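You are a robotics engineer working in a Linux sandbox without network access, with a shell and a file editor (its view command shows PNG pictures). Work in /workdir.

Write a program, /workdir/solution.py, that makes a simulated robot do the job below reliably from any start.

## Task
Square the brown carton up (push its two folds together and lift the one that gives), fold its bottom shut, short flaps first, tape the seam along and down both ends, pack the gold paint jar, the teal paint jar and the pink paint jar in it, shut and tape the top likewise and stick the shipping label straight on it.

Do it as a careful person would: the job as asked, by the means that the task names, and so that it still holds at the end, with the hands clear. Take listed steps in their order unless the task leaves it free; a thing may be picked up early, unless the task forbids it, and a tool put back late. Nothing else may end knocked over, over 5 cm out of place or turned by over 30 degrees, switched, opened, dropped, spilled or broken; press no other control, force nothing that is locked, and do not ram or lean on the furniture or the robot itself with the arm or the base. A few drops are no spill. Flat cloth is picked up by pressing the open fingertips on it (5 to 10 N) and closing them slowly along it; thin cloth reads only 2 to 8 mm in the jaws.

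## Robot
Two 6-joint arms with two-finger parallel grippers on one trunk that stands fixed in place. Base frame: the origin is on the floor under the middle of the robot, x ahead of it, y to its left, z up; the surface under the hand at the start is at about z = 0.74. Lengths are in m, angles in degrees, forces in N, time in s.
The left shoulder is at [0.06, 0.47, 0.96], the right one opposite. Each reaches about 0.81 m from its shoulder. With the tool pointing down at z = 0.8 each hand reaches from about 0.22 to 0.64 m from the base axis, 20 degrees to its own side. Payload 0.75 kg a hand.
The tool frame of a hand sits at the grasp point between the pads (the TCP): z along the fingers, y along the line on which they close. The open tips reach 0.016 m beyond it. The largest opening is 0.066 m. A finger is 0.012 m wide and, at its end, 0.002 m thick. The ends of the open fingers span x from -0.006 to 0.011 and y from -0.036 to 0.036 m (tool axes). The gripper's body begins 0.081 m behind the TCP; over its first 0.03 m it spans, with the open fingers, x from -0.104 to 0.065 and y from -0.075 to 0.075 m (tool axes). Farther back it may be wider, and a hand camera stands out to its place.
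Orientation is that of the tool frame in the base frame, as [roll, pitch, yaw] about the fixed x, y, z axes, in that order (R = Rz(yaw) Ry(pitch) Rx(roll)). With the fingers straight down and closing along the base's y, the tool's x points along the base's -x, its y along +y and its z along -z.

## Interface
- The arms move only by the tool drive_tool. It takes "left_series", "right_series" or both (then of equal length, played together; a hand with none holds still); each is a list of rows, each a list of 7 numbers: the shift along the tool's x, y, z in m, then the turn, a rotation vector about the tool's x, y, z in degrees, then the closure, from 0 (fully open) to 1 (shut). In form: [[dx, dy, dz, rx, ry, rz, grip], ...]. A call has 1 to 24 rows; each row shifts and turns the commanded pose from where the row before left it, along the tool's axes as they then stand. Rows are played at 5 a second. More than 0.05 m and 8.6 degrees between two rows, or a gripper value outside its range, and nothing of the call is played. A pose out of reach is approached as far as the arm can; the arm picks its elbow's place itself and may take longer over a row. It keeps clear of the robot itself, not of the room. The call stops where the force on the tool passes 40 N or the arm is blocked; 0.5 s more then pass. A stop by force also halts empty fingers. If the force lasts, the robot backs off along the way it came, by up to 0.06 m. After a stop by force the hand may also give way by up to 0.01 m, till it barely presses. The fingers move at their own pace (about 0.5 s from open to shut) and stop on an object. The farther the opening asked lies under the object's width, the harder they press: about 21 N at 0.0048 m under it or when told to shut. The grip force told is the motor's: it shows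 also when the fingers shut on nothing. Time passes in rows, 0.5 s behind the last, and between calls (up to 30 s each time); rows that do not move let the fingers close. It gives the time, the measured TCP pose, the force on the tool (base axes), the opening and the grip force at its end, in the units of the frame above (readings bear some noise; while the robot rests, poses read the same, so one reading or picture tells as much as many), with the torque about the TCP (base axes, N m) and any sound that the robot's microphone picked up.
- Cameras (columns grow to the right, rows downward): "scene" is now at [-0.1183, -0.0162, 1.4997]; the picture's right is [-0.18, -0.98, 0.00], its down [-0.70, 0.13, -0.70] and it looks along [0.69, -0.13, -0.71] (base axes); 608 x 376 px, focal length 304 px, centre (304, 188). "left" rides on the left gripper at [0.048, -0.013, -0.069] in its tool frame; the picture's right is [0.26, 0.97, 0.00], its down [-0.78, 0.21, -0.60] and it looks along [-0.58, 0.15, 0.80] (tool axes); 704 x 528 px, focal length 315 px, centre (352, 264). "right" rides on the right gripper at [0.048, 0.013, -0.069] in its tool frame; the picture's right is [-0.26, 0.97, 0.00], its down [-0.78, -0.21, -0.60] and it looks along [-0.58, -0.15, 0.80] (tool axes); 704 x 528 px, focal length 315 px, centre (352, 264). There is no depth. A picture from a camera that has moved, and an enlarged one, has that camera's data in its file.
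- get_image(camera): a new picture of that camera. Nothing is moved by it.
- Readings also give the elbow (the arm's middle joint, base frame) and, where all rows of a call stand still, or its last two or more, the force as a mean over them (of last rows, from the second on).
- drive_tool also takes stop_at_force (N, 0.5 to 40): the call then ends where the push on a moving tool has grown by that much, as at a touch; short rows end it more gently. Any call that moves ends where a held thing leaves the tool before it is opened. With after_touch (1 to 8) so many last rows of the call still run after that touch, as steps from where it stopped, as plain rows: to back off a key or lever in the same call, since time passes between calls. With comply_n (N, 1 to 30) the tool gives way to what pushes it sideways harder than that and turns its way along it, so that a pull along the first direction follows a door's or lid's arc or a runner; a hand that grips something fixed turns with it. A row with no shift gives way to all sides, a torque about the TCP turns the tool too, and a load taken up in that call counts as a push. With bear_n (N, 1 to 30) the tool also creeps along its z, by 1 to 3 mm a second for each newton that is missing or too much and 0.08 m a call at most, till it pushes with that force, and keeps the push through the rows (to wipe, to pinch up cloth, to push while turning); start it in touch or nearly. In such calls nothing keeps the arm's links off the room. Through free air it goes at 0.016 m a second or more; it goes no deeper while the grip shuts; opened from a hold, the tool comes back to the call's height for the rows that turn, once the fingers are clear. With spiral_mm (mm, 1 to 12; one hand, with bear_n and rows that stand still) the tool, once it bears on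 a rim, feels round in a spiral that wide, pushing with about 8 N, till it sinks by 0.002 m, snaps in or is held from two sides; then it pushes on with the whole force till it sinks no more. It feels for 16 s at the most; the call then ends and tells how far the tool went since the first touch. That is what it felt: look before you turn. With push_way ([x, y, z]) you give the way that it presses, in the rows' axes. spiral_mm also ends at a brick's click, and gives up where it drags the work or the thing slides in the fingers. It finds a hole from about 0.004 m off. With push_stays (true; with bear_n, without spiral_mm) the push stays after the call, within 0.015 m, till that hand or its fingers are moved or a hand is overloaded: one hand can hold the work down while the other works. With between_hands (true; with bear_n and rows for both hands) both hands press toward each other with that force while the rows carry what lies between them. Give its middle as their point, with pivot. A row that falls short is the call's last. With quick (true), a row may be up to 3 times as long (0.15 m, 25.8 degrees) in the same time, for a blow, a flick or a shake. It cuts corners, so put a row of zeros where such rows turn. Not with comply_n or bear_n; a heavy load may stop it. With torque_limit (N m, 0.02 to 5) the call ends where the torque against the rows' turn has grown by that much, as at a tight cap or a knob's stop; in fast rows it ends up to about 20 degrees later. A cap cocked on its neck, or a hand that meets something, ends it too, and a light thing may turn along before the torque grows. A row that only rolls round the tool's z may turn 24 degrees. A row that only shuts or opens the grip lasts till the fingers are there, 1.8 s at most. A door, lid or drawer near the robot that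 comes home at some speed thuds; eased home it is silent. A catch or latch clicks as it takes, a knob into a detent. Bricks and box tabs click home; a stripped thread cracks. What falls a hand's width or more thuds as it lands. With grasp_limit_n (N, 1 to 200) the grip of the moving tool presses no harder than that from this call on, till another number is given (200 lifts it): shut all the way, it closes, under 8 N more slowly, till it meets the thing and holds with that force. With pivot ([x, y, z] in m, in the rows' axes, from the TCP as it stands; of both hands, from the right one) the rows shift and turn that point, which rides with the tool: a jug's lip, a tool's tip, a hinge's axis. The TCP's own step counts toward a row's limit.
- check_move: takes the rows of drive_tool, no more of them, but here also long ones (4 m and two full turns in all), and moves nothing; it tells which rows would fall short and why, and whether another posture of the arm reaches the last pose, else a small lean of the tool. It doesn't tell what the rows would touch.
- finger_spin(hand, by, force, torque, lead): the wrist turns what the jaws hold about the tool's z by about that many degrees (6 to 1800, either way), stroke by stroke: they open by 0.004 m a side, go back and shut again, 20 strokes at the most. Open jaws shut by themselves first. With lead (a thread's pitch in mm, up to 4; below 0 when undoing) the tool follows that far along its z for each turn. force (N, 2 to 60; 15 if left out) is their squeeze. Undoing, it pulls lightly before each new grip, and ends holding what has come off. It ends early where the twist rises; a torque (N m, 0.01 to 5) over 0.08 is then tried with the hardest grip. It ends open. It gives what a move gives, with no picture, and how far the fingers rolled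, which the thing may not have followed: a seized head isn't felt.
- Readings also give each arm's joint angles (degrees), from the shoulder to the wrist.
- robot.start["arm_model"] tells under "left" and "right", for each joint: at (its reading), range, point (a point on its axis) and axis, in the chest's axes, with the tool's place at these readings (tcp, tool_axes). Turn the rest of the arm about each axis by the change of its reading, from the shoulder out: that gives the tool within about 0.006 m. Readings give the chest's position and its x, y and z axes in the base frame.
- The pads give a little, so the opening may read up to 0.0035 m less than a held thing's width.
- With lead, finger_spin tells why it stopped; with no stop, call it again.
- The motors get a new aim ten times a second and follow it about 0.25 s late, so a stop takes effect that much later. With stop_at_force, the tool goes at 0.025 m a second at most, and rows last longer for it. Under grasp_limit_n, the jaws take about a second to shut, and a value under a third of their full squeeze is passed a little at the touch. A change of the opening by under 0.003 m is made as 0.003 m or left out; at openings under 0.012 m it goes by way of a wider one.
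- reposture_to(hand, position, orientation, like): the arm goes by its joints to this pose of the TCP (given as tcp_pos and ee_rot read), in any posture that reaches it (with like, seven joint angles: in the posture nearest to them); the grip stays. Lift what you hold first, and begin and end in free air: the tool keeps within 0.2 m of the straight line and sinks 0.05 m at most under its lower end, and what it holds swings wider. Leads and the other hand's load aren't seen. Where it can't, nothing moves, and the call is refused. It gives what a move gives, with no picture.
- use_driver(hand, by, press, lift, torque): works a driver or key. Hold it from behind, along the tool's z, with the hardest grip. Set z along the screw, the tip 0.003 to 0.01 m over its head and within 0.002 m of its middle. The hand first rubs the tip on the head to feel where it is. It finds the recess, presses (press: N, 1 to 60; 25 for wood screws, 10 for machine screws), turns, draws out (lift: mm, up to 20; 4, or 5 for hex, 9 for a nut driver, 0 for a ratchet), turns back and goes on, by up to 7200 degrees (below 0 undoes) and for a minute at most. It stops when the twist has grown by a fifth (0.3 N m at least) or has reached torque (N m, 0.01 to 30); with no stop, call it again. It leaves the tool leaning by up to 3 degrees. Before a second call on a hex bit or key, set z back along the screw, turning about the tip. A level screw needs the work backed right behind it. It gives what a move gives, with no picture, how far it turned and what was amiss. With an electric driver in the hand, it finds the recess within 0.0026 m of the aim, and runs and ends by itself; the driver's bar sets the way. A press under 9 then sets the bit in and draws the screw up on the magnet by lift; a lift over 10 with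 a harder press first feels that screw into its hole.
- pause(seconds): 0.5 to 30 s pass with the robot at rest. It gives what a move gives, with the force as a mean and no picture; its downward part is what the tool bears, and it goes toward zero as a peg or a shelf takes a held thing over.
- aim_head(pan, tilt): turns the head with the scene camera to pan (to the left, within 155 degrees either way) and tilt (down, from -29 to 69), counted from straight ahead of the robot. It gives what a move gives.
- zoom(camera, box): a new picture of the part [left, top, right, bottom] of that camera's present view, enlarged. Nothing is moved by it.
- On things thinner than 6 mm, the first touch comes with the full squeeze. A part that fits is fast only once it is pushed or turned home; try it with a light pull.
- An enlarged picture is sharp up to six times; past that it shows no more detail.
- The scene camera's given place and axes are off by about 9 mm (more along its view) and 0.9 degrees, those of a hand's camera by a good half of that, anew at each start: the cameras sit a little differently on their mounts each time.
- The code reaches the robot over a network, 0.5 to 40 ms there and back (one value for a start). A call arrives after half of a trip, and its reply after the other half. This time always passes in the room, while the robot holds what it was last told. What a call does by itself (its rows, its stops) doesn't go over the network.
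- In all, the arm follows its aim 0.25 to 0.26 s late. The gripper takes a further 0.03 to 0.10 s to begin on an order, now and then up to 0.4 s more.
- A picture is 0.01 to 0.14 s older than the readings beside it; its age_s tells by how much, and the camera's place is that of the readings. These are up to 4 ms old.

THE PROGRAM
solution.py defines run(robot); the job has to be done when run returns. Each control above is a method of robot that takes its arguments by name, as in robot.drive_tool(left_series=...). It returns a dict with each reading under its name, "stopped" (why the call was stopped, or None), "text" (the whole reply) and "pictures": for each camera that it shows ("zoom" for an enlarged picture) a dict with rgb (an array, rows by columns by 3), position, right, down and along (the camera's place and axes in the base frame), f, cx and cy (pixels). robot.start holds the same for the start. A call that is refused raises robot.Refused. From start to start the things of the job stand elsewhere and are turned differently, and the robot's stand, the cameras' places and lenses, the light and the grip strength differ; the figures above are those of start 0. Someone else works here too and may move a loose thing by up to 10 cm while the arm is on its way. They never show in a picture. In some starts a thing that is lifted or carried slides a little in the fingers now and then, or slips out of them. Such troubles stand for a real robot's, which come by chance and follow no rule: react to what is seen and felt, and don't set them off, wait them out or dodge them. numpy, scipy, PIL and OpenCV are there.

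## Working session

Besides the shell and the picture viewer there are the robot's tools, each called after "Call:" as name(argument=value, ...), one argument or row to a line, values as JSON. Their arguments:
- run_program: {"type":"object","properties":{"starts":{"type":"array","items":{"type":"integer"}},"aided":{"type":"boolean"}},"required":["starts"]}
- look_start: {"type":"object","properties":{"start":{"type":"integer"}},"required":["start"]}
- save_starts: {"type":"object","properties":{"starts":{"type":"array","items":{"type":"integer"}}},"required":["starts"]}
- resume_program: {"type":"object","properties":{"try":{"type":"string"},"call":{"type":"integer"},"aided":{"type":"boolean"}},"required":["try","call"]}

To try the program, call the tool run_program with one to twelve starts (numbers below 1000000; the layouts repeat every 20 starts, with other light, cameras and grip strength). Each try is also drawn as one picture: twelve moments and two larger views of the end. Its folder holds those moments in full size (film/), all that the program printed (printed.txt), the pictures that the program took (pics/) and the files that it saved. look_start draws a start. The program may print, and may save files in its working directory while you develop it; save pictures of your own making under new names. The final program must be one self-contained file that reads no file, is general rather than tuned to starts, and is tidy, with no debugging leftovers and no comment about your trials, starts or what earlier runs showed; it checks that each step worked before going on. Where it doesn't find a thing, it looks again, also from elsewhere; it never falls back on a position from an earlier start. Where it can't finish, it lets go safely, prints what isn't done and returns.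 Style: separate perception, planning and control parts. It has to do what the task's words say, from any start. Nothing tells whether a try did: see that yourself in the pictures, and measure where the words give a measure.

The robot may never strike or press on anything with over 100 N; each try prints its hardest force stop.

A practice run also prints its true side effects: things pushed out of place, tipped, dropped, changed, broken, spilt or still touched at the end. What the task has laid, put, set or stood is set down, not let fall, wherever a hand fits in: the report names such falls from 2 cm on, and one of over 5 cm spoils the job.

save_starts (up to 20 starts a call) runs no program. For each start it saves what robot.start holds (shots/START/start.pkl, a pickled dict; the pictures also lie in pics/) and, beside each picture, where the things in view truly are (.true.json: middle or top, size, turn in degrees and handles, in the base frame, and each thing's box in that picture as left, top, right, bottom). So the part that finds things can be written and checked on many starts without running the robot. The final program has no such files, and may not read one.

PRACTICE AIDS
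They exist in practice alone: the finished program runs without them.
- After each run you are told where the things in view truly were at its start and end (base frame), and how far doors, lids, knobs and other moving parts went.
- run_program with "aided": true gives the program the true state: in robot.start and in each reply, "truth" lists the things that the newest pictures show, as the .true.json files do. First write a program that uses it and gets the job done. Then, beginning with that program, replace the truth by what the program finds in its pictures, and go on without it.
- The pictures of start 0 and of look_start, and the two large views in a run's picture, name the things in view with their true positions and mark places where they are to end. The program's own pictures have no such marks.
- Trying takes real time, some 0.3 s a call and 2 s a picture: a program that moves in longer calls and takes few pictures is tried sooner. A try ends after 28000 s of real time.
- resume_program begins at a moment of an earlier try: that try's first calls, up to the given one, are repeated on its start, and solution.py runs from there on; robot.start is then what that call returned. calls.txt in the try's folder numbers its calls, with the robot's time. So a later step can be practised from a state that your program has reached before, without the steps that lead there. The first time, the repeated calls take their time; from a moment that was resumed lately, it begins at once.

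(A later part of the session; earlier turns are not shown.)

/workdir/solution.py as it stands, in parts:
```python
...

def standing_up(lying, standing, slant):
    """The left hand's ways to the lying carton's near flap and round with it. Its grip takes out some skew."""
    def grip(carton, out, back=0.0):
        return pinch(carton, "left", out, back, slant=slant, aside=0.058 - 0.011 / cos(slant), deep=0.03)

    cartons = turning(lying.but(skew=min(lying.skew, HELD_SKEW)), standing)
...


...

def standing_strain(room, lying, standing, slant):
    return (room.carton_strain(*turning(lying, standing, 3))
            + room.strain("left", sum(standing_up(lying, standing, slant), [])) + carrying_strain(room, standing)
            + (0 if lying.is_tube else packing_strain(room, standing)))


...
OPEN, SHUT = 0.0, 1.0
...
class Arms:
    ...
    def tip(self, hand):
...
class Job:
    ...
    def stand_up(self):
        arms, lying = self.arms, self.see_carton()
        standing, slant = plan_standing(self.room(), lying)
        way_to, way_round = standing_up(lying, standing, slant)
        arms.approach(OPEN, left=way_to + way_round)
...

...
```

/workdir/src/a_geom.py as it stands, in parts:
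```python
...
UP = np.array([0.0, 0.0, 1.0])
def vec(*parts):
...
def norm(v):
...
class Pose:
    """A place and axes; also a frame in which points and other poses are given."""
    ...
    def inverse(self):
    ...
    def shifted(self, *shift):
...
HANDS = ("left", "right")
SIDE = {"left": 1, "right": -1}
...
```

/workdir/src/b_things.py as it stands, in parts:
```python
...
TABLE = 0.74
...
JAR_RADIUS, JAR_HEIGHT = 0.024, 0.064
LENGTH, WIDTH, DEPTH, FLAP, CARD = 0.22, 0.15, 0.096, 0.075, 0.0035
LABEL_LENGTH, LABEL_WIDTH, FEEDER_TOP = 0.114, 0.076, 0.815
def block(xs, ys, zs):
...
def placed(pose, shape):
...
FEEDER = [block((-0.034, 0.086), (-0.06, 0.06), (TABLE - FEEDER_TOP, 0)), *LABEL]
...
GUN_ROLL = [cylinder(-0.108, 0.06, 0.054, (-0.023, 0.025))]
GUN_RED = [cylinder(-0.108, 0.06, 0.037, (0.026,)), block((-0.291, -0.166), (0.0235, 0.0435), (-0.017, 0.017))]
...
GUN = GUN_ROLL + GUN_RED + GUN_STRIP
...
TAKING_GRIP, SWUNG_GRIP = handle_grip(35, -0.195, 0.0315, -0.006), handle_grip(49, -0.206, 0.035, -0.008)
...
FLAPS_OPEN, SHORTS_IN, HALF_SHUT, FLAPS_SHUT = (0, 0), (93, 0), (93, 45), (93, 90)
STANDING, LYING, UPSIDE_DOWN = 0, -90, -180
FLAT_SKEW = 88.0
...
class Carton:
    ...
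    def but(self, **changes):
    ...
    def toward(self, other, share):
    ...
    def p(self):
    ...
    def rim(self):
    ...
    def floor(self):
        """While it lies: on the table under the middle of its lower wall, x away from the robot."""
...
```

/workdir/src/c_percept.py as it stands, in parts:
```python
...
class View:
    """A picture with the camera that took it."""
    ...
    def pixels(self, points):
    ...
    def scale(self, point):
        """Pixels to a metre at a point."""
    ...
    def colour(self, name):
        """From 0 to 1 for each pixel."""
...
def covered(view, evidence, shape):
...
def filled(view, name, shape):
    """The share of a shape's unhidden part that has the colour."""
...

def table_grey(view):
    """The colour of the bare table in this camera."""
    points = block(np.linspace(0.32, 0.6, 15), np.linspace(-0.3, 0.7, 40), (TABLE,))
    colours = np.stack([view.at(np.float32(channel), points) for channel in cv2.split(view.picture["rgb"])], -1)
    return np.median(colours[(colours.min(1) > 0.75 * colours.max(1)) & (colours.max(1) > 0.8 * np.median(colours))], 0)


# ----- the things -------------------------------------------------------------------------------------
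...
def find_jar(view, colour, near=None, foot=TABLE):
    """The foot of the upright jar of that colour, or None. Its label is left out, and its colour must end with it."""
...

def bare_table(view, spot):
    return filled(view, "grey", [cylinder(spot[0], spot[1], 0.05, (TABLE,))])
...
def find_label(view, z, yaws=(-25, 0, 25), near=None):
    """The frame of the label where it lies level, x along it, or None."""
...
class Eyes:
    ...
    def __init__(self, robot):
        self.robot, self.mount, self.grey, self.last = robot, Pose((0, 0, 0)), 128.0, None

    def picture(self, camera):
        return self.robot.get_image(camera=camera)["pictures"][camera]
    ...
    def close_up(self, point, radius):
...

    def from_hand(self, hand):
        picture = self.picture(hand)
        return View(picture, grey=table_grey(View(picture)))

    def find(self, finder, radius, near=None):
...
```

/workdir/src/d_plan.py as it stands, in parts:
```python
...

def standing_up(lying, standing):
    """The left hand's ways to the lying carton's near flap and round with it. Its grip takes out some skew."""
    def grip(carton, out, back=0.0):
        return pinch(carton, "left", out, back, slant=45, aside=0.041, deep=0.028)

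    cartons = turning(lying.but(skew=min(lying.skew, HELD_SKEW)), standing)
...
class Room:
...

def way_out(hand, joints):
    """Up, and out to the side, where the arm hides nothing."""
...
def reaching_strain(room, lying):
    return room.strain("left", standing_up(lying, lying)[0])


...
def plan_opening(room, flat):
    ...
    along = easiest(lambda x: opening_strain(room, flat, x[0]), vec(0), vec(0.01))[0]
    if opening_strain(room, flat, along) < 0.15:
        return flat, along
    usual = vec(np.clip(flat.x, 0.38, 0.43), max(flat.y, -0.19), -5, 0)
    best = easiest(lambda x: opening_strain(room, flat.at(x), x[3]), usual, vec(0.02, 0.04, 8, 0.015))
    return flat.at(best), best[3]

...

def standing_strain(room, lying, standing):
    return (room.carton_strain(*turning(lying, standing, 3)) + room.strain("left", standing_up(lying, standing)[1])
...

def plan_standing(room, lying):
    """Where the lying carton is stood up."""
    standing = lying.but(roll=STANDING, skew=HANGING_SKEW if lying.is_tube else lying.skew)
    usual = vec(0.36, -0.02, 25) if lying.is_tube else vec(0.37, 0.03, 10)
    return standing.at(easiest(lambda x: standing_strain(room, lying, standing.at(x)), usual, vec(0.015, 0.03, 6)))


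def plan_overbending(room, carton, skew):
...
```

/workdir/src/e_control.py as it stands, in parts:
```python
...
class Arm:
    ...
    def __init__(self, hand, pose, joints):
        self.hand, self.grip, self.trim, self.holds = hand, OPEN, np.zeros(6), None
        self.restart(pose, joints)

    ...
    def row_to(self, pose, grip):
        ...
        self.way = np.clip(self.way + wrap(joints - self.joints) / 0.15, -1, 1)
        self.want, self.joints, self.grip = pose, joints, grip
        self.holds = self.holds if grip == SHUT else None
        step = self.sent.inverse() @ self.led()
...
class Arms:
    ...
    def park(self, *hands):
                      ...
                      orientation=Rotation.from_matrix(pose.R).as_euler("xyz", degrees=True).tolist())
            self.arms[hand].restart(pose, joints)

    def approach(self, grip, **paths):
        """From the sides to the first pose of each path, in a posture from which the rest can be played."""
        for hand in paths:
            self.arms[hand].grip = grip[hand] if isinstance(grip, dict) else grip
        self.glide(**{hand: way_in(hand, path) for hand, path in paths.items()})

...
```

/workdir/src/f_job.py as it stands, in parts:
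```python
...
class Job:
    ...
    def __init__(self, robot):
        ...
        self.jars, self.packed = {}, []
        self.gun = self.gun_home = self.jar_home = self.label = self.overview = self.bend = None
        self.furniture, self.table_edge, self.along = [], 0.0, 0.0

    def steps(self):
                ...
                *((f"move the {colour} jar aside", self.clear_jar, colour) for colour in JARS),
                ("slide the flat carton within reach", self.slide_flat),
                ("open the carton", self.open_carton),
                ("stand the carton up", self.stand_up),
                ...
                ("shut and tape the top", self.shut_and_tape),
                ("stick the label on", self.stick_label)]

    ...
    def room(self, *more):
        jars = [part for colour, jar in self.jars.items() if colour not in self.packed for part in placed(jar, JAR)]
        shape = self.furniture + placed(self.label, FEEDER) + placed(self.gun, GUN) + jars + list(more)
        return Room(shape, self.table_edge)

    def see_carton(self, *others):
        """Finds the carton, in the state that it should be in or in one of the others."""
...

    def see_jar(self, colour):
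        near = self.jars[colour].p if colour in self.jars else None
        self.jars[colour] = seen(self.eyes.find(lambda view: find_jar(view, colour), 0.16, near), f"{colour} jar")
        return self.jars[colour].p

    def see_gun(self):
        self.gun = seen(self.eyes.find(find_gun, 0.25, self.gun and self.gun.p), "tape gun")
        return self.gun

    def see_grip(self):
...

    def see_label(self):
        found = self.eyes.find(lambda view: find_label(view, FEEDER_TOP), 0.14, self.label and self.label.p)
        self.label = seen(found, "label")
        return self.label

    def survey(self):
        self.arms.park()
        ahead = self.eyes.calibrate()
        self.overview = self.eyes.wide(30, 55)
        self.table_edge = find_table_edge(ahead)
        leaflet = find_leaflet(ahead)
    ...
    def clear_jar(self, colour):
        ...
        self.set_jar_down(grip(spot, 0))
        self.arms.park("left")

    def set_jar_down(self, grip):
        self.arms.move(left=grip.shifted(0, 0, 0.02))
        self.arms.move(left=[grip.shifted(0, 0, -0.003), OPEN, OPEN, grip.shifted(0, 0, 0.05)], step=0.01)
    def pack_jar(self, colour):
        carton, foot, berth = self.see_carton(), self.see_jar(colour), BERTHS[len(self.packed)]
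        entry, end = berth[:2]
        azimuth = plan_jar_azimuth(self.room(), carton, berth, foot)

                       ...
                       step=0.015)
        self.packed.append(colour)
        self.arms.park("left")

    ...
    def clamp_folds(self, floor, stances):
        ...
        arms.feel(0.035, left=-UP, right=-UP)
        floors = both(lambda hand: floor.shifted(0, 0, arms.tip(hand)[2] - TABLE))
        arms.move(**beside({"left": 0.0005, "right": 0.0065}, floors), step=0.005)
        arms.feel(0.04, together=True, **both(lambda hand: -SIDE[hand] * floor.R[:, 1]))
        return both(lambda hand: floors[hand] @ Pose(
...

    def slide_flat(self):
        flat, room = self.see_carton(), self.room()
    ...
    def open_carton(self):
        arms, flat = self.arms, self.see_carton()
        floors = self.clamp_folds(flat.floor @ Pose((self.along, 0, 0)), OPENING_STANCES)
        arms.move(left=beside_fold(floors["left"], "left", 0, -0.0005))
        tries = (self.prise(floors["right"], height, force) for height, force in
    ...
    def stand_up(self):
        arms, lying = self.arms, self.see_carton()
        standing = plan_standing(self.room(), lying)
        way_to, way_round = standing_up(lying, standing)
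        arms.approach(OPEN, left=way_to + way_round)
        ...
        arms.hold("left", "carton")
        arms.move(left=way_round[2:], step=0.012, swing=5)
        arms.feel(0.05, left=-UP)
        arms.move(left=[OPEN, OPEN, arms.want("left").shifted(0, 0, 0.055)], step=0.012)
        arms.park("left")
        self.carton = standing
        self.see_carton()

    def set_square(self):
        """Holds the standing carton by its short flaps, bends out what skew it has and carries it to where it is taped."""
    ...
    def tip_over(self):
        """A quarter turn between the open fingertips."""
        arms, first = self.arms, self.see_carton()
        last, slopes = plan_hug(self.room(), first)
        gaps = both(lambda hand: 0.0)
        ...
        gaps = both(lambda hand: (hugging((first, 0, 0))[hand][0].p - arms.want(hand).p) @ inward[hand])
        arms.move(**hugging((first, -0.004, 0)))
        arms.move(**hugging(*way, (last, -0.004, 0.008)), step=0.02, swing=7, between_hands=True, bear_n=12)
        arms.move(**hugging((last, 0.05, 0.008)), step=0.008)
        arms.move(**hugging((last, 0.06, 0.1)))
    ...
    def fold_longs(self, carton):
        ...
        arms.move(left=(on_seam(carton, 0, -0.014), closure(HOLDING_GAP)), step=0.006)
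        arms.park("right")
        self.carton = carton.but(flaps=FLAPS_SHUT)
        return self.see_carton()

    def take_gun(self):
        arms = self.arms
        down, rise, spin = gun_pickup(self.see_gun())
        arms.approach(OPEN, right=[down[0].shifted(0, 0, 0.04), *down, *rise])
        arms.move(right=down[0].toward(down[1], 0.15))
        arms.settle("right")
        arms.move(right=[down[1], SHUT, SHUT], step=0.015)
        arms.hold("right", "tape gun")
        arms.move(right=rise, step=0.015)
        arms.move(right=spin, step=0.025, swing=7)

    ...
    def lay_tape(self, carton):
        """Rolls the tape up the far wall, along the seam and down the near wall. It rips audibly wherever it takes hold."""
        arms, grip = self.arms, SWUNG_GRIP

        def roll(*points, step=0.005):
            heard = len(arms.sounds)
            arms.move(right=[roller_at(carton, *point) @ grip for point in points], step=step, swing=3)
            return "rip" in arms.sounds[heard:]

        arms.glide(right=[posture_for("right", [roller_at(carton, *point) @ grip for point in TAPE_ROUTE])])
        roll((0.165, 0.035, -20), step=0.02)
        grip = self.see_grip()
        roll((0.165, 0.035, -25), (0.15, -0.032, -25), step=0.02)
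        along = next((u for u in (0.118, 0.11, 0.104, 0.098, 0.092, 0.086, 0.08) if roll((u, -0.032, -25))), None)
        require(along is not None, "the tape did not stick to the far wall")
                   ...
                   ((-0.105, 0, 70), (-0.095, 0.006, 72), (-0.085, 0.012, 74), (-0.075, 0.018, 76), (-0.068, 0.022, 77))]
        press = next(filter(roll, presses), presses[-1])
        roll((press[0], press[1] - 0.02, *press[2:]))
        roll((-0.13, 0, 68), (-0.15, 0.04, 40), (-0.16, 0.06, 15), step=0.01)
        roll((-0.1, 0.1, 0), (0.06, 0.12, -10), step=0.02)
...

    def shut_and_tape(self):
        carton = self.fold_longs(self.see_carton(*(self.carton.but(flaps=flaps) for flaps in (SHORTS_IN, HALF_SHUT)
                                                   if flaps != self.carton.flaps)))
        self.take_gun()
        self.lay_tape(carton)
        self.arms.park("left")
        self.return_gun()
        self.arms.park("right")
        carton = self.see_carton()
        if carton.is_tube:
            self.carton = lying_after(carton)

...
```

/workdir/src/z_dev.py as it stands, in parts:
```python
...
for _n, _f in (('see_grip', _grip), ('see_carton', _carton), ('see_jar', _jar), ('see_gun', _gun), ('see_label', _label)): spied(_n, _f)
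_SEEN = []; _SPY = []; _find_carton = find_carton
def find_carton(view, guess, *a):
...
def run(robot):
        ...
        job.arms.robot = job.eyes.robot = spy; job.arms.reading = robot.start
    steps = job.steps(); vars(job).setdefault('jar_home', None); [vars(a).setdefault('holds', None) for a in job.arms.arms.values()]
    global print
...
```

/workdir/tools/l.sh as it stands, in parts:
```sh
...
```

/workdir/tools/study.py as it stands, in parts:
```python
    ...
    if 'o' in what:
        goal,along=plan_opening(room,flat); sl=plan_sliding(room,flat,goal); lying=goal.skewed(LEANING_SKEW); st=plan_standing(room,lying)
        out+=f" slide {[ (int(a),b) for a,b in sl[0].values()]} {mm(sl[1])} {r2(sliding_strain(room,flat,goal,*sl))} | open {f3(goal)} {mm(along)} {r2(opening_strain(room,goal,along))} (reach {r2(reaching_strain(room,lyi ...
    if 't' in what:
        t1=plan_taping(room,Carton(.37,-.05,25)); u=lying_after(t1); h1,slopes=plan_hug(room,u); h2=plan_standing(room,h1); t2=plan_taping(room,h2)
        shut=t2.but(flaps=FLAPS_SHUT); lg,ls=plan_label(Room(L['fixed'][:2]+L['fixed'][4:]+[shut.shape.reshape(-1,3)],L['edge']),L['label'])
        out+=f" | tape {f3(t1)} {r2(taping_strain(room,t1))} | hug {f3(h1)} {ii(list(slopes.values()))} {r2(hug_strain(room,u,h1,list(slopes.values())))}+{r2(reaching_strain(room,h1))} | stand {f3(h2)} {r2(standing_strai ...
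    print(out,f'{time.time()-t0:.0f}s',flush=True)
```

```bash
cd /workdir && (python3 tools/study.py t 0 1 2 3 4 5 6 7 8 9 > /tmp/t1.txt & python3 tools/study.py t 10 11 12 13 14 15 16 17 18 19 > /tmp/t2.txt; wait; cat /tmp/t1.txt /tmp/t2.txt)
```

```text
0 0.0,0.0 flat [306 -272]3 | tape [370 -80]54 0.0 | hug [408 -40]4 [50 42] 0.0+0.0 | stand [295 30]6 0.02 | tape [359 -118]48 0.11 | label [32 -15] 0.01 13s
1 0.05,0.05 flat [398 -297]-9 | tape [370 -80]54 0.0 | hug [408 -30]4 [50 42] 0.0+0.0 | stand [355 75]10 0.0 | tape [385 -103]52 0.0 | label [18 -4] 0.0 12s
2 0.0,0.05 flat [378 -250]0 | tape [370 -80]54 0.0 | hug [411 -30]10 [50 41] 0.0+0.04 | stand [325 52]10 0.0 | tape [359 -118]48 0.11 | label [30 -2] 0.0 13s
3 0.0,0.2 flat [353 -103]-24 | tape [370 -80]54 0.0 | hug [408 -70]4 [50 43] 0.0+0.0 | stand [366 82]10 0.0 | tape [359 -118]48 0.11 | label [15 0] 0.0 13s
4 0.0,0.1 flat [345 -214]13 | tape [366 -80]54 0.0 | hug [374 9]15 [51 42] 0.01+0.28 | stand [349 64]23 0.28 | tape [355 -118]48 0.13 | label [16 -1] 0.0 25s
5 0.05,0.05 flat [429 -238]-4 | tape [370 -80]54 0.0 | hug [408 -30]4 [50 42] 0.0+0.0 | stand [355 75]10 0.0 | tape [381 -95]51 0.0 | label [26 -14] 0.0 13s
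6 0.05,0.05 flat [391 -262]18 | tape [370 -80]54 0.0 | hug [408 -30]4 [50 42] 0.0+0.0 | stand [355 75]10 0.0 | tape [385 -103]52 0.0 | label [28 -1] 0.0 13s
7 0.0,0.0 flat [369 -238]-10 | tape [366 -80]54 0.0 | hug [408 -30]4 [50 42] 0.0+0.0 | stand [295 30]6 0.02 | tape [359 -118]48 0.11 | label [32 -4] 0.0 13s
8 0.05,0.2 flat [413 -134]-9 | tape [370 -80]54 0.0 | hug [411 -40]6 [50 42] 0.0+0.0 | stand [366 82]10 0.0 | tape [385 -103]52 0.0 | label [18 -2] 0.0 14s
9 0.0,0.1 flat [381 -182]-13 | tape [370 -80]54 0.0 | hug [408 -30]4 [50 42] 0.0+0.0 | stand [366 82]10 0.0 | tape [359 -118]48 0.11 | label [27 -21] 0.01 13s
10 0.1,0.2 flat [405 -53]2 | tape [378 -80]54 0.06 | hug [408 -30]4 [50 42] 0.01+0.0 | stand [381 98]10 0.0 | tape [385 -103]52 0.0 | label [15 0] 0.0 13s
11 0.1,0.15 flat [478 -150]0 | tape [378 -80]54 0.06 | hug [408 -30]4 [50 42] 0.01+0.0 | stand [381 98]10 0.0 | tape [385 -103]52 0.0 | label [15 0] 0.0 13s
12 0.0,0.15 flat [331 -91]21 | tape [370 -80]54 0.0 | hug [404 0]2 [50 42] 0.0+0.0 | stand [366 82]10 0.0 | tape [366 -110]50 0.03 | label [15 0] 0.0 13s
13 0.1,0.1 flat [478 -200]0 | tape [378 -80]54 0.06 | hug [408 -30]4 [50 42] 0.01+0.0 | stand [381 98]10 0.0 | tape [385 -103]52 0.0 | label [15 0] 0.0 13s
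14 0.0,0.1 flat [378 -200]0 | tape [370 -80]54 0.0 | hug [411 -10]10 [51 41] 0.0+0.04 | stand [348 68]12 0.0 | tape [359 -118]48 0.11 | label [15 -2] 0.0 13s
15 0.05,0.0 flat [371 -333]-4 | tape [370 -80]54 0.0 | hug [408 -30]4 [50 42] 0.0+0.0 | stand [327 54]-10 0.03 | tape [381 -103]52 0.0 | label [29 -8] 0.01 14s
16 0.05,0.05 flat [428 -229]4 | tape [370 -80]54 0.0 | hug [408 -30]4 [50 42] 0.0+0.0 | stand [355 75]10 0.0 | tape [385 -103]52 0.0 | label [15 0] 0.0 13s
17 0.05,0.15 flat [409 -198]-11 | tape [370 -80]54 0.0 | hug [408 -30]4 [50 42] 0.0+0.0 | stand [366 82]10 0.0 | tape [385 -103]52 0.0 | label [15 0] 0.0 13s
18 0.1,0.15 flat [422 -185]-10 | tape [378 -80]54 0.06 | hug [408 -30]4 [50 42] 0.01+0.0 | stand [381 98]10 0.0 | tape [385 -103]52 0.0 | label [15 0] 0.0 14s
19 0.05,0.0 flat [408 -330]-2 | tape [370 -80]54 0.0 | hug [408 -30]4 [50 42] 0.0+0.0 | stand [327 54]-10 0.03 | tape [378 -103]51 0.0 | label [19 -3] 0.0 14s
```

```bash
cd /workdir && cat > /tmp/e1.py <<'EOF'
exec(open('tools/ed.py').read())
sub('d_','''def standing_up(lying, standing):
    """The left hand's ways to the lying carton's near flap and round with it. Its grip takes out some skew."""
    def grip(carton, out, back=0.0):
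        return pinch(carton, "left", out, back, slant=45, aside=0.041, deep=0.028)
''','''def standing_up(lying, standing, slant):
    """The left hand's ways to the lying carton's near flap and round with it. Its grip takes out some skew."""
    def grip(carton, out, back=0.0):
        return pinch(carton, "left", out, back, slant=slant, aside=0.041, deep=0.028)
''')
sub('d_','''    return room.strain("left", standing_up(lying, lying)[0])
''','''    return min(room.strain("left", standing_up(lying, lying, slant)[0]) + (slant - 45) / 70 for slant in (45, 55))
''')
redef('d_','def standing_strain','''def standing_strain(room, lying, standing, slant):
    return (room.carton_strain(*turning(lying, standing, 3)) + room.strain("left", sum(standing_up(lying, standing, slant), []))
            + carrying_strain(room, standing) + (0 if lying.is_tube else packing_strain(room, standing)))
''')
redef('d_','def plan_standing','''def plan_standing(room, lying):
    """Where the lying carton is stood up, and the hand's slant for it."""
    standing = lying.but(roll=STANDING, skew=HANGING_SKEW if lying.is_tube else lying.skew)
    usual = vec(0.36, -0.02, 25, 45) if lying.is_tube else vec(0.37, 0.03, 10, 45)
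    best = easiest(lambda x: standing_strain(room, lying, standing.at(x), x[3]) + shortfall(x[3] - 40, 5), usual, vec(0.015, 0.03, 6, 2.5))
    return standing.at(best), best[3]
''')
sub('f_','''        standing = plan_standing(self.room(), lying)
        way_to, way_round = standing_up(lying, standing)''','''        standing, slant = plan_standing(self.room(), lying)
        way_to, way_round = standing_up(lying, standing, slant)''')
s=open('tools/study.py').read()
s=s.replace("st=plan_standing(room,lying)","st,sn=plan_standing(room,lying)").replace("{r2(standing_strain(room,lying,st))}","{sn:.0f} {r2(standing_strain(room,lying,st,sn))}").replace("h2=plan_standing(room,h1)","h2,sn=plan_standing(room,h1)").replace("{r2(standing_strain(room,h1,h2))}","{sn:.0f} {r2(standing_strain(room,h1,h2,sn))}")
open('tools/study.py','w').write(s)
EOF
cat tools/ed.py; python3 /tmp/e1.py; (python3 tools/study.py ot 4 0 14 > /tmp/t1.txt & python3 tools/study.py ot 7 2 9 > /tmp/t2.txt; wait; cat /tmp/t1.txt /tmp/t2.txt)
```

```text
def sub(name, old, new):
    import glob
    path=glob.glob(f'/workdir/src/{name}*.py')[0]; s=open(path).read(); assert s.count(old)==1, (path, s.count(old), old); open(path,'w').write(s.replace(old,new))
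def redef(name, head, new):
    """replace the def/class that begins with head (including its indentation) up to the next line of no deeper indentation"""
    import glob,re
    path=glob.glob(f'/workdir/src/{name}*.py')[0]; L=open(path).read().split('\n'); k=[i for i,l in enumerate(L) if l.startswith(head)]; assert len(k)==1,(head,k); k=k[0]
    ind=len(head)-len(head.lstrip()); e=k+1
    while e<len(L) and (not L[e].strip() or len(L[e])-len(L[e].lstrip())>ind): e+=1
    while not L[e-1].strip(): e-=1
    if new.strip(): L[k:e]=new.strip('\n').split('\n')
    else:
        while e<len(L) and not L[e].strip(): e+=1
        L[k:e]=[]
    open(path,'w').write('\n'.join(L))
4 0.0,0.1 flat [345 -214]13 slide [(17, 1), (18, 1)] [-20] 0.0 | open [339 -148]0 [-9] 0.63 (reach 0.56) | stand [344 22]35 60 0.21 | tape [366 -80]54 0.0 | hug [375 11]16 [51 40] 0.01+0.15 | stand [347 60]20 54 0.28 | tape [355 -118]48 0.13 | label [16 -1] 0.0 44s
0 0.0,0.0 flat [306 -272]3 slide [(22, 1), (22, 1)] [0] 0.0 | open [333 -192]-3 [-13] 0.83 (reach 0.67) | stand [344 44]35 56 0.55 | tape [370 -80]54 0.0 | hug [408 -40]4 [50 42] 0.0+0.0 | stand [295 30]6 46 0.02 | tape [359 -118]48 0.11 | label [32 -15] 0.01 29s
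14 0.0,0.1 flat [378 -200]0 slide [(18, 1), (19, 1)] [-25] 0.0 | open [370 -170]-7 [-22] 0.51 (reach 0.35) | stand [352 70]40 59 0.08 | tape [370 -80]54 0.0 | hug [411 -10]10 [51 41] 0.0+0.04 | stand [348 68]12 49 0.01 | tape [359 -118]48 0.11 | label [15 -2] 0.0 30s
7 0.0,0.0 flat [369 -238]-10 slide [(18, 1), (22, 1)] [-20] 0.0 | open [345 -200]-5 [4] 0.7 (reach 0.66) | stand [343 52]34 55 0.53 | tape [366 -80]54 0.0 | hug [408 -30]4 [50 42] 0.0+0.0 | stand [295 30]6 46 0.02 | tape [359 -118]48 0.11 | label [32 -4] 0.0 28s
2 0.0,0.05 flat [378 -250]0 slide [(22, 1), (19, 1)] [-15] 0.0 | open [330 -160]1 [0] 0.62 (reach 0.56) | stand [344 37]35 60 0.21 | tape [370 -80]54 0.0 | hug [411 -30]10 [50 41] 0.0+0.04 | stand [325 52]10 49 0.01 | tape [359 -118]48 0.11 | label [30 -2] 0.0 28s
9 0.0,0.1 flat [381 -182]-13 slide [(14, 1), (22, 1)] [-25] 0.0 | open [388 -192]-5 [-13] 0.17 (reach 0.1) | stand [345 70]30 51 0.04 | tape [370 -80]54 0.0 | hug [408 -30]4 [50 42] 0.0+0.0 | stand [366 82]10 46 0.0 | tape [359 -118]48 0.11 | label [27 -21] 0.01 25s
```

```bash
cd /workdir && cat > /tmp/e1.py <<'EOF'
exec(open('tools/ed.py').read())
sub('d_','''    best = easiest(lambda x: standing_strain(room, lying, standing.at(x), x[3]) + shortfall(x[3] - 40, 5), usual, vec(0.015, 0.03, 6, 2.5))
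''','''    best = easiest(lambda x: standing_strain(room, lying, standing.at(x), x[3]) + shortfall(11 - abs(x[3] - 50), 6),
                   usual, vec(0.015, 0.03, 6, 2.5))
''')
EOF
python3 /tmp/e1.py; W=260 tools/l.sh 101 9 | sed -n '1,200p' | grep -E "roll|lay_tape|grip|heard|rip" | cut -c1-250
```

```text
>> saw carton [372 -87] h53.8 roll0 sk4.9 fl0 ERR [1 -1 -1] h-0.2 sk2.5
>> saw carton [372 -91] h54.9 roll0 sk4.9 fl90 ERR [0 -1 -1] h0.6 sk2.3
#244 lay_tape:1758 |r p[574 -224 1128] e[1 -1 -9] F[-18 -5 -12] w21.6 roller[266 41 30] lean1 side-3
#245 lay_tape:1759 |r p[598 -241 1119] e[2 -2 -9] F[-24 -4 -15] w21.6 roller[179 -33 51] lean-21 side-14
>> saw grip [-190 30 -2] pitch37 roller [180 -37 44] ERR [2 -1 -9] grip31.7
#248 lay_tape:1761 |r p[585 -239 1026] e[1 -2 -13] F[18 3 -3] w21.6 || C[372 -90 864] hrt[54 0 0] sk3 bbf=90 fbf=91 lbf=102 rbf=100 roller[149 2 -33] lean-26 side-1
#249 lay_tape:1762 |r p[562 -226 1029] e[4 -7 -9] F[18 0 -3] w21.6 roller[128 -2 -34] lean-24 side-1
#250 lay_tape:1762 |r p[558 -225 1031] e[6 -10 -8] F[20 -1 -2] w21.8 roller[129 0 -37] lean-22 side-1
#250 !! heard: rip
#251 lay_tape:1764 |r p[556 -224 1023] e[6 -10 -6] F[7 -4 0] w21.8 roller[128 2 -45] lean-22 side-0
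#251 !! heard: rip
#252 lay_tape:1765 |r p[556 -222 1045] e[6 -9 -11] F[5 -3 -9] w21.8 roller[127 0 -24] lean-21 side-1
#252 !! heard: rip
#253 lay_tape:1766 |r p[556 -222 1062] e[6 -8 -12] F[4 -2 -12] w22.1 roller[128 0 -7] lean-21 side-1
#253 !! heard: rip
#254 lay_tape:1767 |r p[464 -151 1135] e[1 1 -9] F[13 7 2] w21.6 roller[103 0 34] lean7 side-1
>> saw grip [-197 33 -2] pitch39 roller [102 2 24] ERR [0 2 -11] grip32.1
#257 lay_tape:1769 |r p[463 -149 1114] e[2 2 7] F[8 4 14] w21.6 || C[372 -91 864] hrt[54 0 0] sk3 bbf=91 fbf=91 lbf=102 rbf=100 roller[100 -2 13] lean7 side-3
#257 !! heard: rip
#258 lay_tape:1770 |r p[416 -120 1114] e[1 -2 7] F[9 6 6] w21.6 roller[50 -8 13] lean8 side-3
#258 !! heard: rip, rip
#259 lay_tape:1771 |l p[424 -15 947] e[0 0 -1] F[-13 10 -1] || C[372 -90 864] hrt[54 0 0] sk3 bbf=91 fbf=91 lbf=102 rbf=100 roller[47 -10 14] lean7 side-3
#260 lay_tape:1773 |r p[355 -78 1114] e[1 -2 7] F[7 8 7] w21.6 roller[-21 -10 14] lean8 side-3
#260 !! heard: rip, rip
#261 lay_tape:1774 |l p[405 -44 933] e[-2 -3 21] F[1 1 18] || C[369 -94 864] hrt[54 0 0] sk3 bbf=91 fbf=91 lbf=102 rbf=100 roller[-24 -7 13] lean8 side-3
#262 lay_tape:1775 |r p[302 -39 1112] e[2 -1 6] F[-2 -9 -1] w21.6 || C[369 -94 864] hrt[54 0 0] sk3 bbf=91 btf=-3 fbf=90 lbf=102 rbf=100 roller[-82 -2 13] lean8 side-3
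#262 !! heard: rip, rip
#263 lay_tape:1776 |r p[175 49 1093] e[-1 0 -8] F[3 -14 -8] w21.6 || C[369 -95 864] hrt[54 0 0] sk3 bbf=91 btf=-3 fbf=90 lbf=102 rbf=100 roller[-131 -14 29] lean42 side-5
#264 lay_tape:1776 |r p[124 86 1022] e[0 0 -8] F[4 -14 -4] w21.6 roller[-139 -11 17] lean68 side-4
>> saw grip [-194 25 -1] pitch34 roller [-134 -16 18] ERR [6 -5 0] grip32.1
#267 lay_tape:1778 |r p[132 80 1002] e[0 0 -10] F[-4 10 -4] w21.6 roller[-129 -9 -3] lean68 side-4
#268 lay_tape:1781 |r p[135 73 1002] e[-10 2 -8] F[-9 18 -7] w21.8 || C[371 -96 864] hrt[55 0 0] sk3 bbf=91 fbf=90 lbf=102 rbf=100 roller[-125 -7 -4] lean67 side-3
#268 !! heard: rip
#269 lay_tape:1782 |r p[136 73 982] e[-9 2 -7] F[-6 3 0] w21.8 || C[371 -96 864] hrt[54 0 0] sk3 bbf=91 fbf=90 lbf=102 rbf=100 roller[-125 -5 -23] lean67 side-2
#269 !! heard: rip
#270 lay_tape:1783 |r p[219 20 1158] e[-2 2 -7] F[0 14 2] w21.8 roller[-158 -1 62] lean16 side-4
#271 lay_tape:1783 |r p[226 16 1161] e[-1 2 -9] F[1 13 1] w21.8 roller[-158 -9 65] lean14 side-5
#271 !! heard: snap
#272 lay_tape:1784 |r p[479 -161 1213] e[2 1 -6] F[-12 -6 -14] w21.8 || C[371 -96 864] hrt[55 0 0] sk3 bbf=91 fbf=90 lbf=102 rbf=100 roller[59 -4 126] lean-12 side-5
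#273 lay_tape:1785 |l p[413 -32 954] e[1 0 1] F[0 -1 -5] || C[373 -90 864] hrt[54 0 0] sk3 bbf=91 fbf=90 lbf=102 rbf=100 roller[61 -10 127] lean-12 side-4
>> saw carton [374 -91] h54.5 roll0 sk4.9 fl90 ERR [1 -1 -1] h0.3 sk2.3
```

```bash
cd /workdir && cat > /tmp/q2.py <<'EOF'
exec(open('/workdir/tools/st.py').read())
out=[]
for run in ('101_start25','097','096','095','094','093'):
    try: S=pickle.load(open(rundir(run)+'/seen.pkl','rb'))
    except Exception as e: print(run,e); continue
    for s in S:
        try: c=decode(s['found'])
        except Exception as e: continue
        if c is None or c.flaps!=FLAPS_SHUT or c.roll!=0: continue
        v=decode(s['view']); im=v.picture['rgb'].copy()
        top=[c.rim@block((-.1,.1),(-.008,.008),(CARD,))]; near=[c.rim@block((-.1135,),(-.008,.008),(-.04,-.005))]
        print(run,s['n'],r2(filled(v,'tape',top)),r2(filled(v,'tape',near)), im.shape)
        for sh in (top,near): cv2.polylines(im,[cv2.convexHull(np.int32(v.pixels(sh[0])))],True,(0,255,0),1)
        out.append(np.hstack([im,np.dstack([np.uint8(255*v.colour('tape'))]*3)]))
cv2.imwrite('/tmp/m.png',np.vstack([cv2.resize(o,(1200,371)) for o in out[1:5]])[...,::-1])
EOF
python3 /tmp/q2.py
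```

```text
101_start25 234 0.0 0.0 (376, 608, 3)
101_start25 285 1.0 0.88 (376, 608, 3)
097 428 0.99 0.76 (376, 608, 3)
096 428 0.99 0.76 (376, 608, 3)
095 426 0.99 0.79 (376, 608, 3)
095 428 0.99 0.76 (376, 608, 3)
094 [Errno 2] No such file or directory: '/workdir/runs/094_start10/seen.pkl'
093 [Errno 2] No such file or directory: '/workdir/runs/093_start10/seen.pkl'
```

View /tmp/m.png

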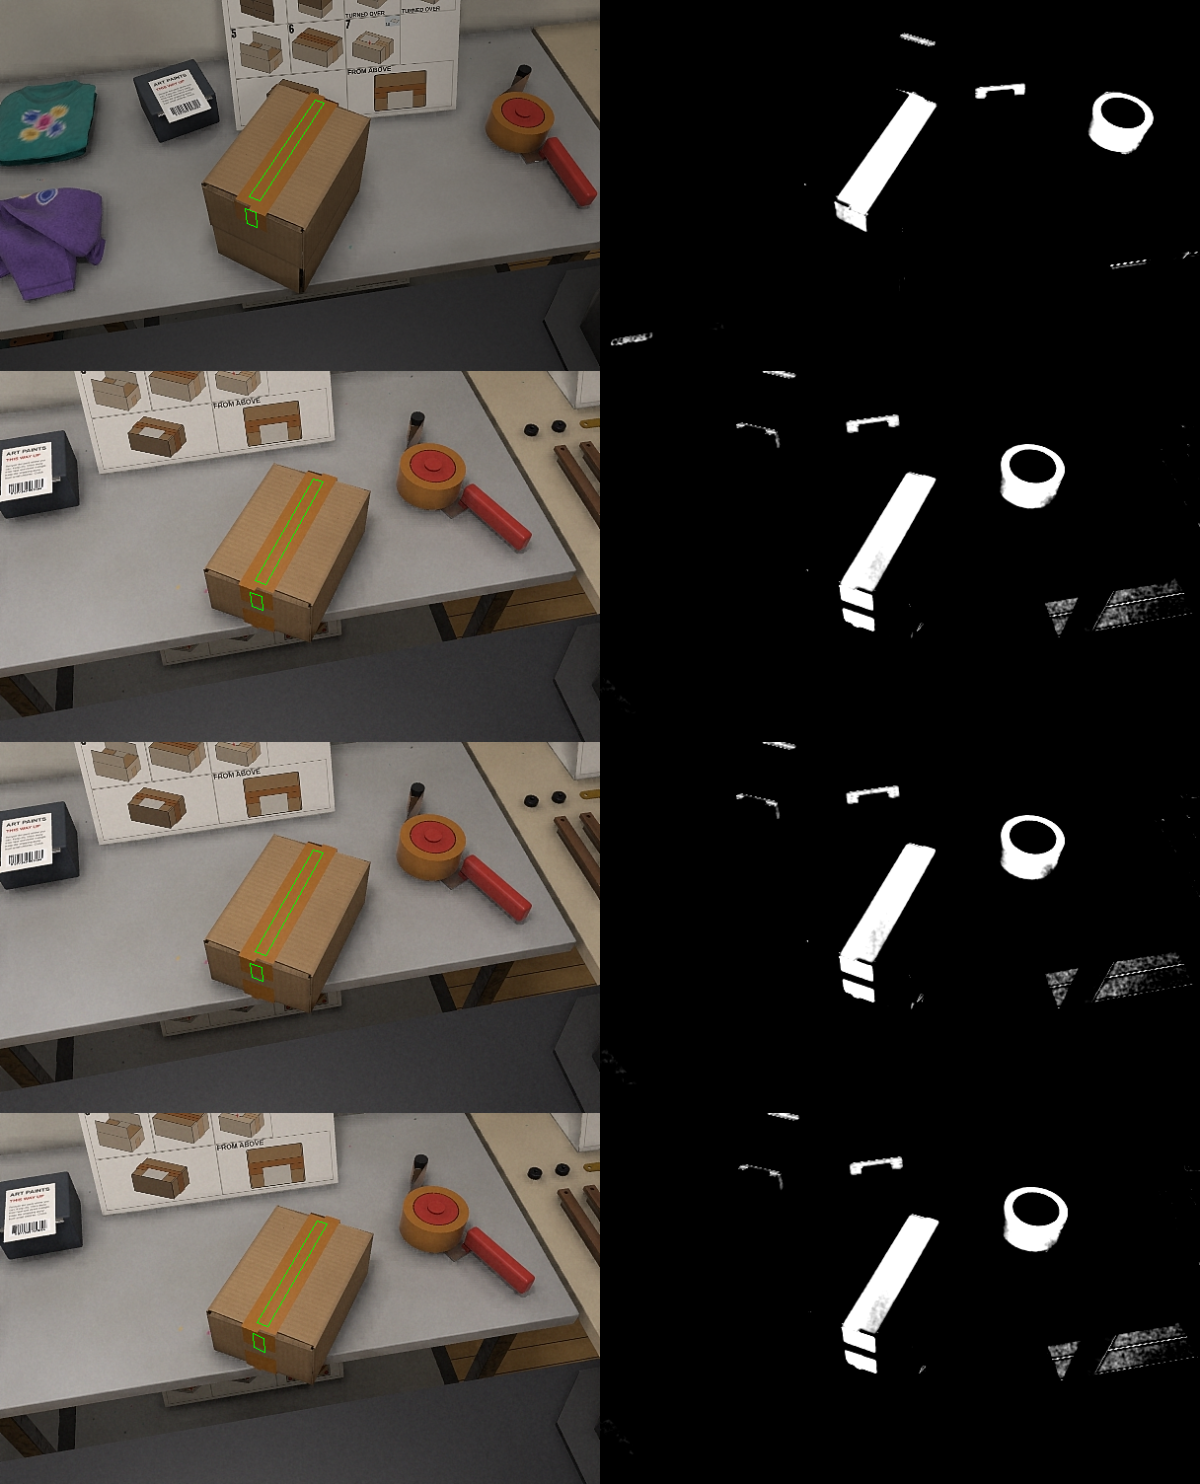

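```bash
cd /workdir && cat > /tmp/e2.py <<'EOF'
exec(open('tools/ed.py').read())
# ---- perception
redef('c_','def table_grey','''def table_grey(view):
    """The colour of the bare table in this camera."""
    points = block(np.linspace(0.2, 0.6, 40), np.linspace(-0.7, 0.8, 150), (TABLE,))
    colours = np.stack([view.at(np.float32(channel), points) for channel in cv2.split(view.picture["rgb"])], -1)
    pale = colours[colours.min(1) > 0.75 * colours.max(1)]
    return np.median(pale[pale.max(1) > 0.8 * np.median(pale)], 0) if len(pale) > 20 else view.grey
''')
sub('c_','''def bare_table(view, spot):''','''def is_taped(view, carton):
    """Whether tape runs along the seam and down the near wall."""
    pieces = [block((u, u + 0.04), (-0.006, 0.006), (CARD,)) for u in np.arange(-0.1, 0.08, 0.04)]
    pieces += [block((-LENGTH / 2 - CARD,), (-0.006, 0.006), (-0.034, -0.012))]
    return all(filled(view, "tape", [carton.rim @ piece]) > 0.5 for piece in pieces)


def lies_in(view, colour, carton):
    """Whether as much of the colour shows within the carton as half a jar's lid would."""
    inside = carton.pose @ block((-0.06, 0.06), (-WIDTH / 2, WIDTH / 2), (-DEPTH / 2, 0.02))
    return covered(view, view.colour(colour), [inside]) > 1.5 * (JAR_RADIUS * view.scale(carton.p)) ** 2


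def bare_table(view, spot):''')
sub('c_','''        self.robot, self.mount, self.grey, self.last = robot, Pose((0, 0, 0)), 128.0, None
''','''        self.robot, self.mount, self.grey, self.last = robot, Pose((0, 0, 0)), 128.0, None
        self.hand_greys = {hand: table_grey(View(robot.start["pictures"][hand])) for hand in HANDS}
''')
redef('c_','    def from_hand','''    def from_hand(self, hand):
        return View(self.picture(hand), grey=self.hand_greys[hand])
''')
# ---- planning
sub('d_','''def way_out(hand, joints):''','''def lookout(hand):
    """From here the hand's camera overlooks its half of the table."""
    return Pose((0.28, 0.25 * SIDE[hand], 1.12), DOWN)


def way_out(hand, joints):''')
sub('d_','''    if opening_strain(room, flat, along) < 0.15:
        return flat, along
    usual = vec(np.clip(flat.x, 0.38, 0.43), max(flat.y, -0.19), -5, 0)
    best = easiest(lambda x: opening_strain(room, flat.at(x), x[3]), usual, vec(0.02, 0.04, 8, 0.015))
    return flat.at(best), best[3]''','''    here = opening_strain(room, flat, along)
    if here < 0.15:
        return flat, along
    usual = vec(np.clip(flat.x, 0.38, 0.43), max(flat.y, -0.19), -5, 0)
    best = easiest(lambda x: opening_strain(room, flat.at(x), x[3]), usual, vec(0.02, 0.04, 8, 0.015))
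    return (flat, along) if here < opening_strain(room, flat.at(best), best[3]) + 0.1 else (flat.at(best), best[3])''')
# ---- control
sub('e_','''        self.hand, self.grip, self.trim, self.holds = hand, OPEN, np.zeros(6), None
''','''        self.hand, self.grip, self.trim, self.holds, self.parked = hand, OPEN, np.zeros(6), None, False
''')
sub('e_','''        self.want, self.joints, self.grip = pose, joints, grip
''','''        self.want, self.joints, self.grip, self.parked = pose, joints, grip, False
''')
sub('e_','''            self.arms[hand].restart(pose, joints)

    def approach''','''            self.arms[hand].restart(pose, joints)
            self.arms[hand].parked = True

    def parked(self):
        return [hand for hand in HANDS if self.arms[hand].parked]

    def approach''')
# ---- job
redef('f_','    def see_carton','''    def find(self, name, finder, radius, near):
        """Looks with the head and, if that won't do, with each hand that has nothing else to do."""
        found = self.eyes.find(finder, radius, near)
        for hand in self.arms.parked():
            if found is None:
                self.arms.approach(OPEN, **{hand: [lookout(hand)]})
                found = finder(self.eyes.from_hand(hand))
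                self.arms.park(hand)
        return seen(found, name)

    def see_carton(self, *others):
        """Finds the carton, in the state that it should be in or with one of these changes."""
        states = dict.fromkeys([self.carton, *(self.carton.but(**changes) for changes in others)])
        self.carton = self.find("carton", lambda view: find_carton(view, *states), 0.27, self.carton.p)
        return self.carton
''')
redef('f_','    def see_jar','''    def see_jar(self, colour):
        near = self.jars[colour].p if colour in self.jars else None
        self.jars[colour] = self.find(f"{colour} jar", lambda view: find_jar(view, colour), 0.16, near)
        return self.jars[colour].p
''')
redef('f_','    def see_gun','''    def see_gun(self):
        self.gun = self.find("tape gun", find_gun, 0.25, self.gun and self.gun.p)
        return self.gun
''')
redef('f_','    def see_label','''    def see_label(self):
        self.label = self.find("label", lambda view: find_label(view, FEEDER_TOP), 0.14, self.label and self.label.p)
        return self.label
''')
sub('f_','''        entry, end = berth[:2]
''','''        require(self.room(*carton.shape).gap(np.array([(*foot, 0)])) > -1 and norm((foot - carton.p)[:2]) > 0.09, "the jar is in the carton, but not in its place")
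        entry, end = berth[:2]
'''.replace("self.room(*carton.shape).gap(np.array([(*foot, 0)])) > -1 and ",""))
sub('f_','''        self.packed.append(colour)
        self.arms.park("left")''','''        require(lies_in(self.eyes.from_hand("left"), colour, carton), "the jar is not in the carton")
        self.packed.append(colour)
        self.arms.park("left")''')
sub('f_','''        floors = both(lambda hand: floor.shifted(0, 0, arms.tip(hand)[2] - TABLE))
''','''        floors = both(lambda hand: floor.shifted(0, 0, arms.tip(hand)[2] - TABLE))
        require(all(abs(each.p[2] - TABLE) < 0.018 for each in floors.values()), "a hand came down on something")
''')
sub('f_','''                ("slide the flat carton within reach", self.slide_flat),
''','')
redef('f_','    def slide_flat','''    def slide_flat(self, room, flat, goal):
        stances, along = plan_sliding(room, flat, goal)
        self.clamp_folds(flat.floor @ Pose((along, 0, 0)), stances)
        held = both(lambda hand: flat.floor.inverse() @ self.arms.want(hand).shifted(0, 0, 0.001))
        self.carton = goal
        self.arms.move(**both(lambda hand: [step.floor @ held[hand] for step in turning(flat, goal)]), step=0.012, swing=3)
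        self.arms.move(**both(lambda hand: [goal.floor @ held[hand].shifted(0, SIDE[hand] * 0.02, up) for up in (0, 0.04)]))
        self.arms.park()
        require(norm(self.see_carton().p - goal.p) < 0.03, "the carton did not slide along")
''')
sub('f_','''        arms, flat = self.arms, self.see_carton()
        floors = self.clamp_folds(flat.floor @ Pose((self.along, 0, 0)), OPENING_STANCES)
''','''        """Slides the flat carton to where both hands get at it, pushes its folds together and bends it past square."""
        arms, room = self.arms, self.room()
        if self.see_carton({"skew": FLAT_SKEW}).skew < 50:
            return
        goal, along = plan_opening(room, self.carton)
        if goal is not self.carton:
            self.slide_flat(room, self.carton, goal)
        flat = self.carton
        floors = self.clamp_folds(flat.floor @ Pose((along, 0, 0)), OPENING_STANCES)
''')
sub('f_','''        self.furniture, self.table_edge, self.along = [], 0.0, 0.0''','''        self.furniture, self.table_edge = [], 0.0''')
sub('f_','''        arms, lying = self.arms, self.see_carton()
        standing, slant''','''        arms, lying = self.arms, self.see_carton({"roll": LYING})
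        if lying.roll == STANDING:
            return
        standing, slant''')
sub('f_','''        arms.move(left=way_round[2:], step=0.012, swing=5)
        arms.feel(0.05, left=-UP)
''','''        self.carton = standing
        arms.move(left=way_round[2:], step=0.012, swing=5)
        arms.feel(0.05, left=-UP)
''')
sub('f_','''        arms.park("left")
        self.carton = standing
        self.see_carton()
''','''        arms.park("left")
        require(self.see_carton({"roll": LYING}).roll == STANDING, "the carton does not stand")
''')
sub('f_','''        arms, first = self.arms, self.see_carton()
        last, slopes''','''        arms, first = self.arms, self.see_carton({"roll": UPSIDE_DOWN})
        if first.roll == LYING:
            return
        last, slopes''')
sub('f_','''        arms.move(**hugging((first, -0.004, 0)))
''','''        arms.move(**hugging((first, -0.004, 0)))
        self.carton = last
''')
sub('f_','''        arms.park()
        self.carton = last
        self.see_carton()
''','''        arms.park()
        require(self.see_carton({"roll": UPSIDE_DOWN}).roll == LYING, "the carton does not lie on its side")
''')
redef('f_','    def take_gun','''    def hover_over_gun(self):
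        """Gives the gun once it has stayed where it was seen. If someone has moved it, that is its place from then on."""
        for _ in range(ATTEMPTS):
            before, gun = self.gun, self.see_gun()
            if before is not None and norm(gun.p - before.p) > 0.025:
                self.gun_home = gun
            down, rise, _ = gun_pickup(gun)
            self.arms.approach(OPEN, right=[down[0].shifted(0, 0, 0.04), *down, *rise])
            self.arms.move(right=down[0].toward(down[1], 0.15))
            self.arms.settle("right")
            if filled(self.eyes.close_up(gun.p, 0.25), "vivid", placed(gun, GUN_ROLL + GUN_RED)) > 0.8:
                return gun
            self.arms.park("right")
        raise Trouble("the tape gun does not stay in its place")

    def take_gun(self):
        arms = self.arms
        down, rise, spin = gun_pickup(self.hover_over_gun())
        self.gun = None
        arms.move(right=[down[1], SHUT, SHUT], step=0.015)
        arms.hold("right", "tape gun")
        arms.move(right=rise, step=0.015)
        arms.move(right=spin, step=0.025, swing=7)
''')
sub('f_','''        self.gun = self.gun_home

''','''        arms.park("right")
        self.gun = self.gun_home
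        self.see_gun()

    def tidy_gun(self):
        for _ in range(ATTEMPTS):
            off = self.gun_home.inverse() @ self.gun
            if norm(off @ (-0.14, 0.05, 0) - (-0.14, 0.05, 0)) < 0.035 and abs(off.yaw) < 24:
                return
            self.take_gun()
            self.return_gun()
        raise Trouble("the tape gun is not back in its place")

''')
sub('f_','''            self.return_gun()
            arms.park("right")

    def succeeds''','''            self.return_gun()

    def succeeds''')
sub('f_','''        shape = self.furniture + placed(self.label, FEEDER) + placed(self.gun, GUN)''','''        shape = self.furniture + placed(self.label, FEEDER) + placed(self.gun or self.gun_home, GUN)''')
sub('f_','''        arms, grip = self.arms, SWUNG_GRIP

        def roll(*points, step=0.005):
            heard = len(arms.sounds)
            arms.move(right=[roller_at(carton, *point) @ grip for point in points], step=step, swing=3)
            return "rip" in arms.sounds[heard:]
''','''        arms, grip, began = self.arms, SWUNG_GRIP, len(self.arms.sounds)

        def roll(*points, step=0.005):
            heard = len(arms.sounds)
            arms.move(right=[roller_at(carton, *point) @ grip for point in points], step=step, swing=3)
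            return arms.sounds[heard:]
''')
sub('f_','''if roll((u, -0.032, -25))), None)''','''if "rip" in roll((u, -0.032, -25))), None)''')
sub('f_','''        self.see_grip()
        roll((-0.125, -0.004, 68), step=0.008)
''','''        require("snap" not in arms.sounds[began:], "the tape tore off")
        grip = grip.toward(self.see_grip(), 0.7)
        roll((-0.135, 0.012, 68), (-0.125, -0.004, 68), step=0.008)
''')
sub('f_','''        press = next(filter(roll, presses), presses[-1])
        roll((press[0], press[1] - 0.02, *press[2:]))
''','''        u, z, lean, across = next((press for press in presses if "rip" in roll(press)), presses[-1])
        any("snap" in roll((u, z - down, lean, across)) for down in (0.02, 0.032, 0.044))
''')
redef('f_','    def shut_and_tape','''    def shut_and_tape(self):
        carton = self.fold_longs(self.see_carton({"flaps": SHORTS_IN}, {"flaps": HALF_SHUT}))
        self.take_gun()
        self.lay_tape(carton)
        self.arms.park("left")
        self.return_gun()
        carton = self.see_carton({"flaps": HALF_SHUT})
        require(is_taped(self.eyes.close_up(carton.p, 0.18), carton), "the tape does not run along the seam and down the wall")
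        if carton.is_tube:
            self.carton = lying_after(carton)
''')
sub('f_','''                ("stick the label on", self.stick_label)]''','''                ("stick the label on", self.stick_label),
                ("leave the tape gun in its place", self.tidy_gun)]''')
sub('z_',"[vars(a).setdefault('holds', None) for a in job.arms.arms.values()]","[vars(a).setdefault('parked', True) for a in job.arms.arms.values()]; vars(job.eyes).setdefault('hand_greys', dict(left=128., right=128.))")
sub('z_',"""_SEEN = []; _SPY = []""","""def _logged(name):
    old = globals()[name]
    def new(*a, **k):
        r = old(*a, **k); log('>>', name, f'{mm(r.p)} {r.yaw:.0f}' if isinstance(r, Pose) else r); return r
    globals()[name] = new
for _n in ('is_taped', 'lies_in', 'find_leaflet', 'table_grey', 'find_table_edge'): _logged(_n)
_SEEN = []; _SPY = []""")
EOF
python3 /tmp/e2.py && tools/b.sh 99 && cat > /tmp/q3.py <<'EOF'
exec(open('/workdir/tools/st.py').read())
for s in range(20):
    st=pickle.load(open(f'/workdir/shots/{s}/start.pkl','rb'))
    print(s,[ii(table_grey(View(st['pictures'][c]))*np.ones(3)) for c in ('scene','left','right')])
EOF
python3 /tmp/q3.py
```

```text
0 ['[114 109 106]', '[136 135 134]', '[104 104 102]']
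1 ['[121 126 129]', '[114 121 125]', '[110 112 111]']
2 ['[103 106 106]', '[141 144 145]', '[97 94 93]']
3 ['[136 143 144]', '[168 167 164]', '[145 149 142]']
4 ['[112 120 121]', '[109 115 119]', '[108 112 116]']
5 ['[121 120 114]', '[129 127 119]', '[113 111 105]']
6 ['[151 145 135]', '[148 146 141]', '[130 130 124]']
7 ['[126 126 123]', '[125 125 123]', '[97 96 94]']
8 ['[164 156 148]', '[153 153 152]', '[140 139 131]']
9 ['[108 106 100]', '[134 122 111]', '[115 109 103]']
10 ['[140 133 125]', '[137 135 130]', '[128 123 117]']
11 ['[122 118 113]', '[118 118 112]', '[134 133 125]']
12 ['[110 114 115]', '[112 114 115]', '[110 110 110]']
13 ['[105 105 97]', '[118 113 100]', '[133 120 107]']
14 ['[125 128 125]', '[132 131 128]', '[113 113 110]']
15 ['[106 112 112]', '[117 122 123]', '[96 98 98]']
16 ['[121 125 125]', '[122 122 124]', '[117 119 119]']
17 ['[164 163 160]', '[150 153 149]', '[116 115 108]']
18 ['[142 138 131]', '[157 153 143]', '[123 120 112]']
19 ['[148 141 133]', '[132 136 131]', '[130 122 113]']
```

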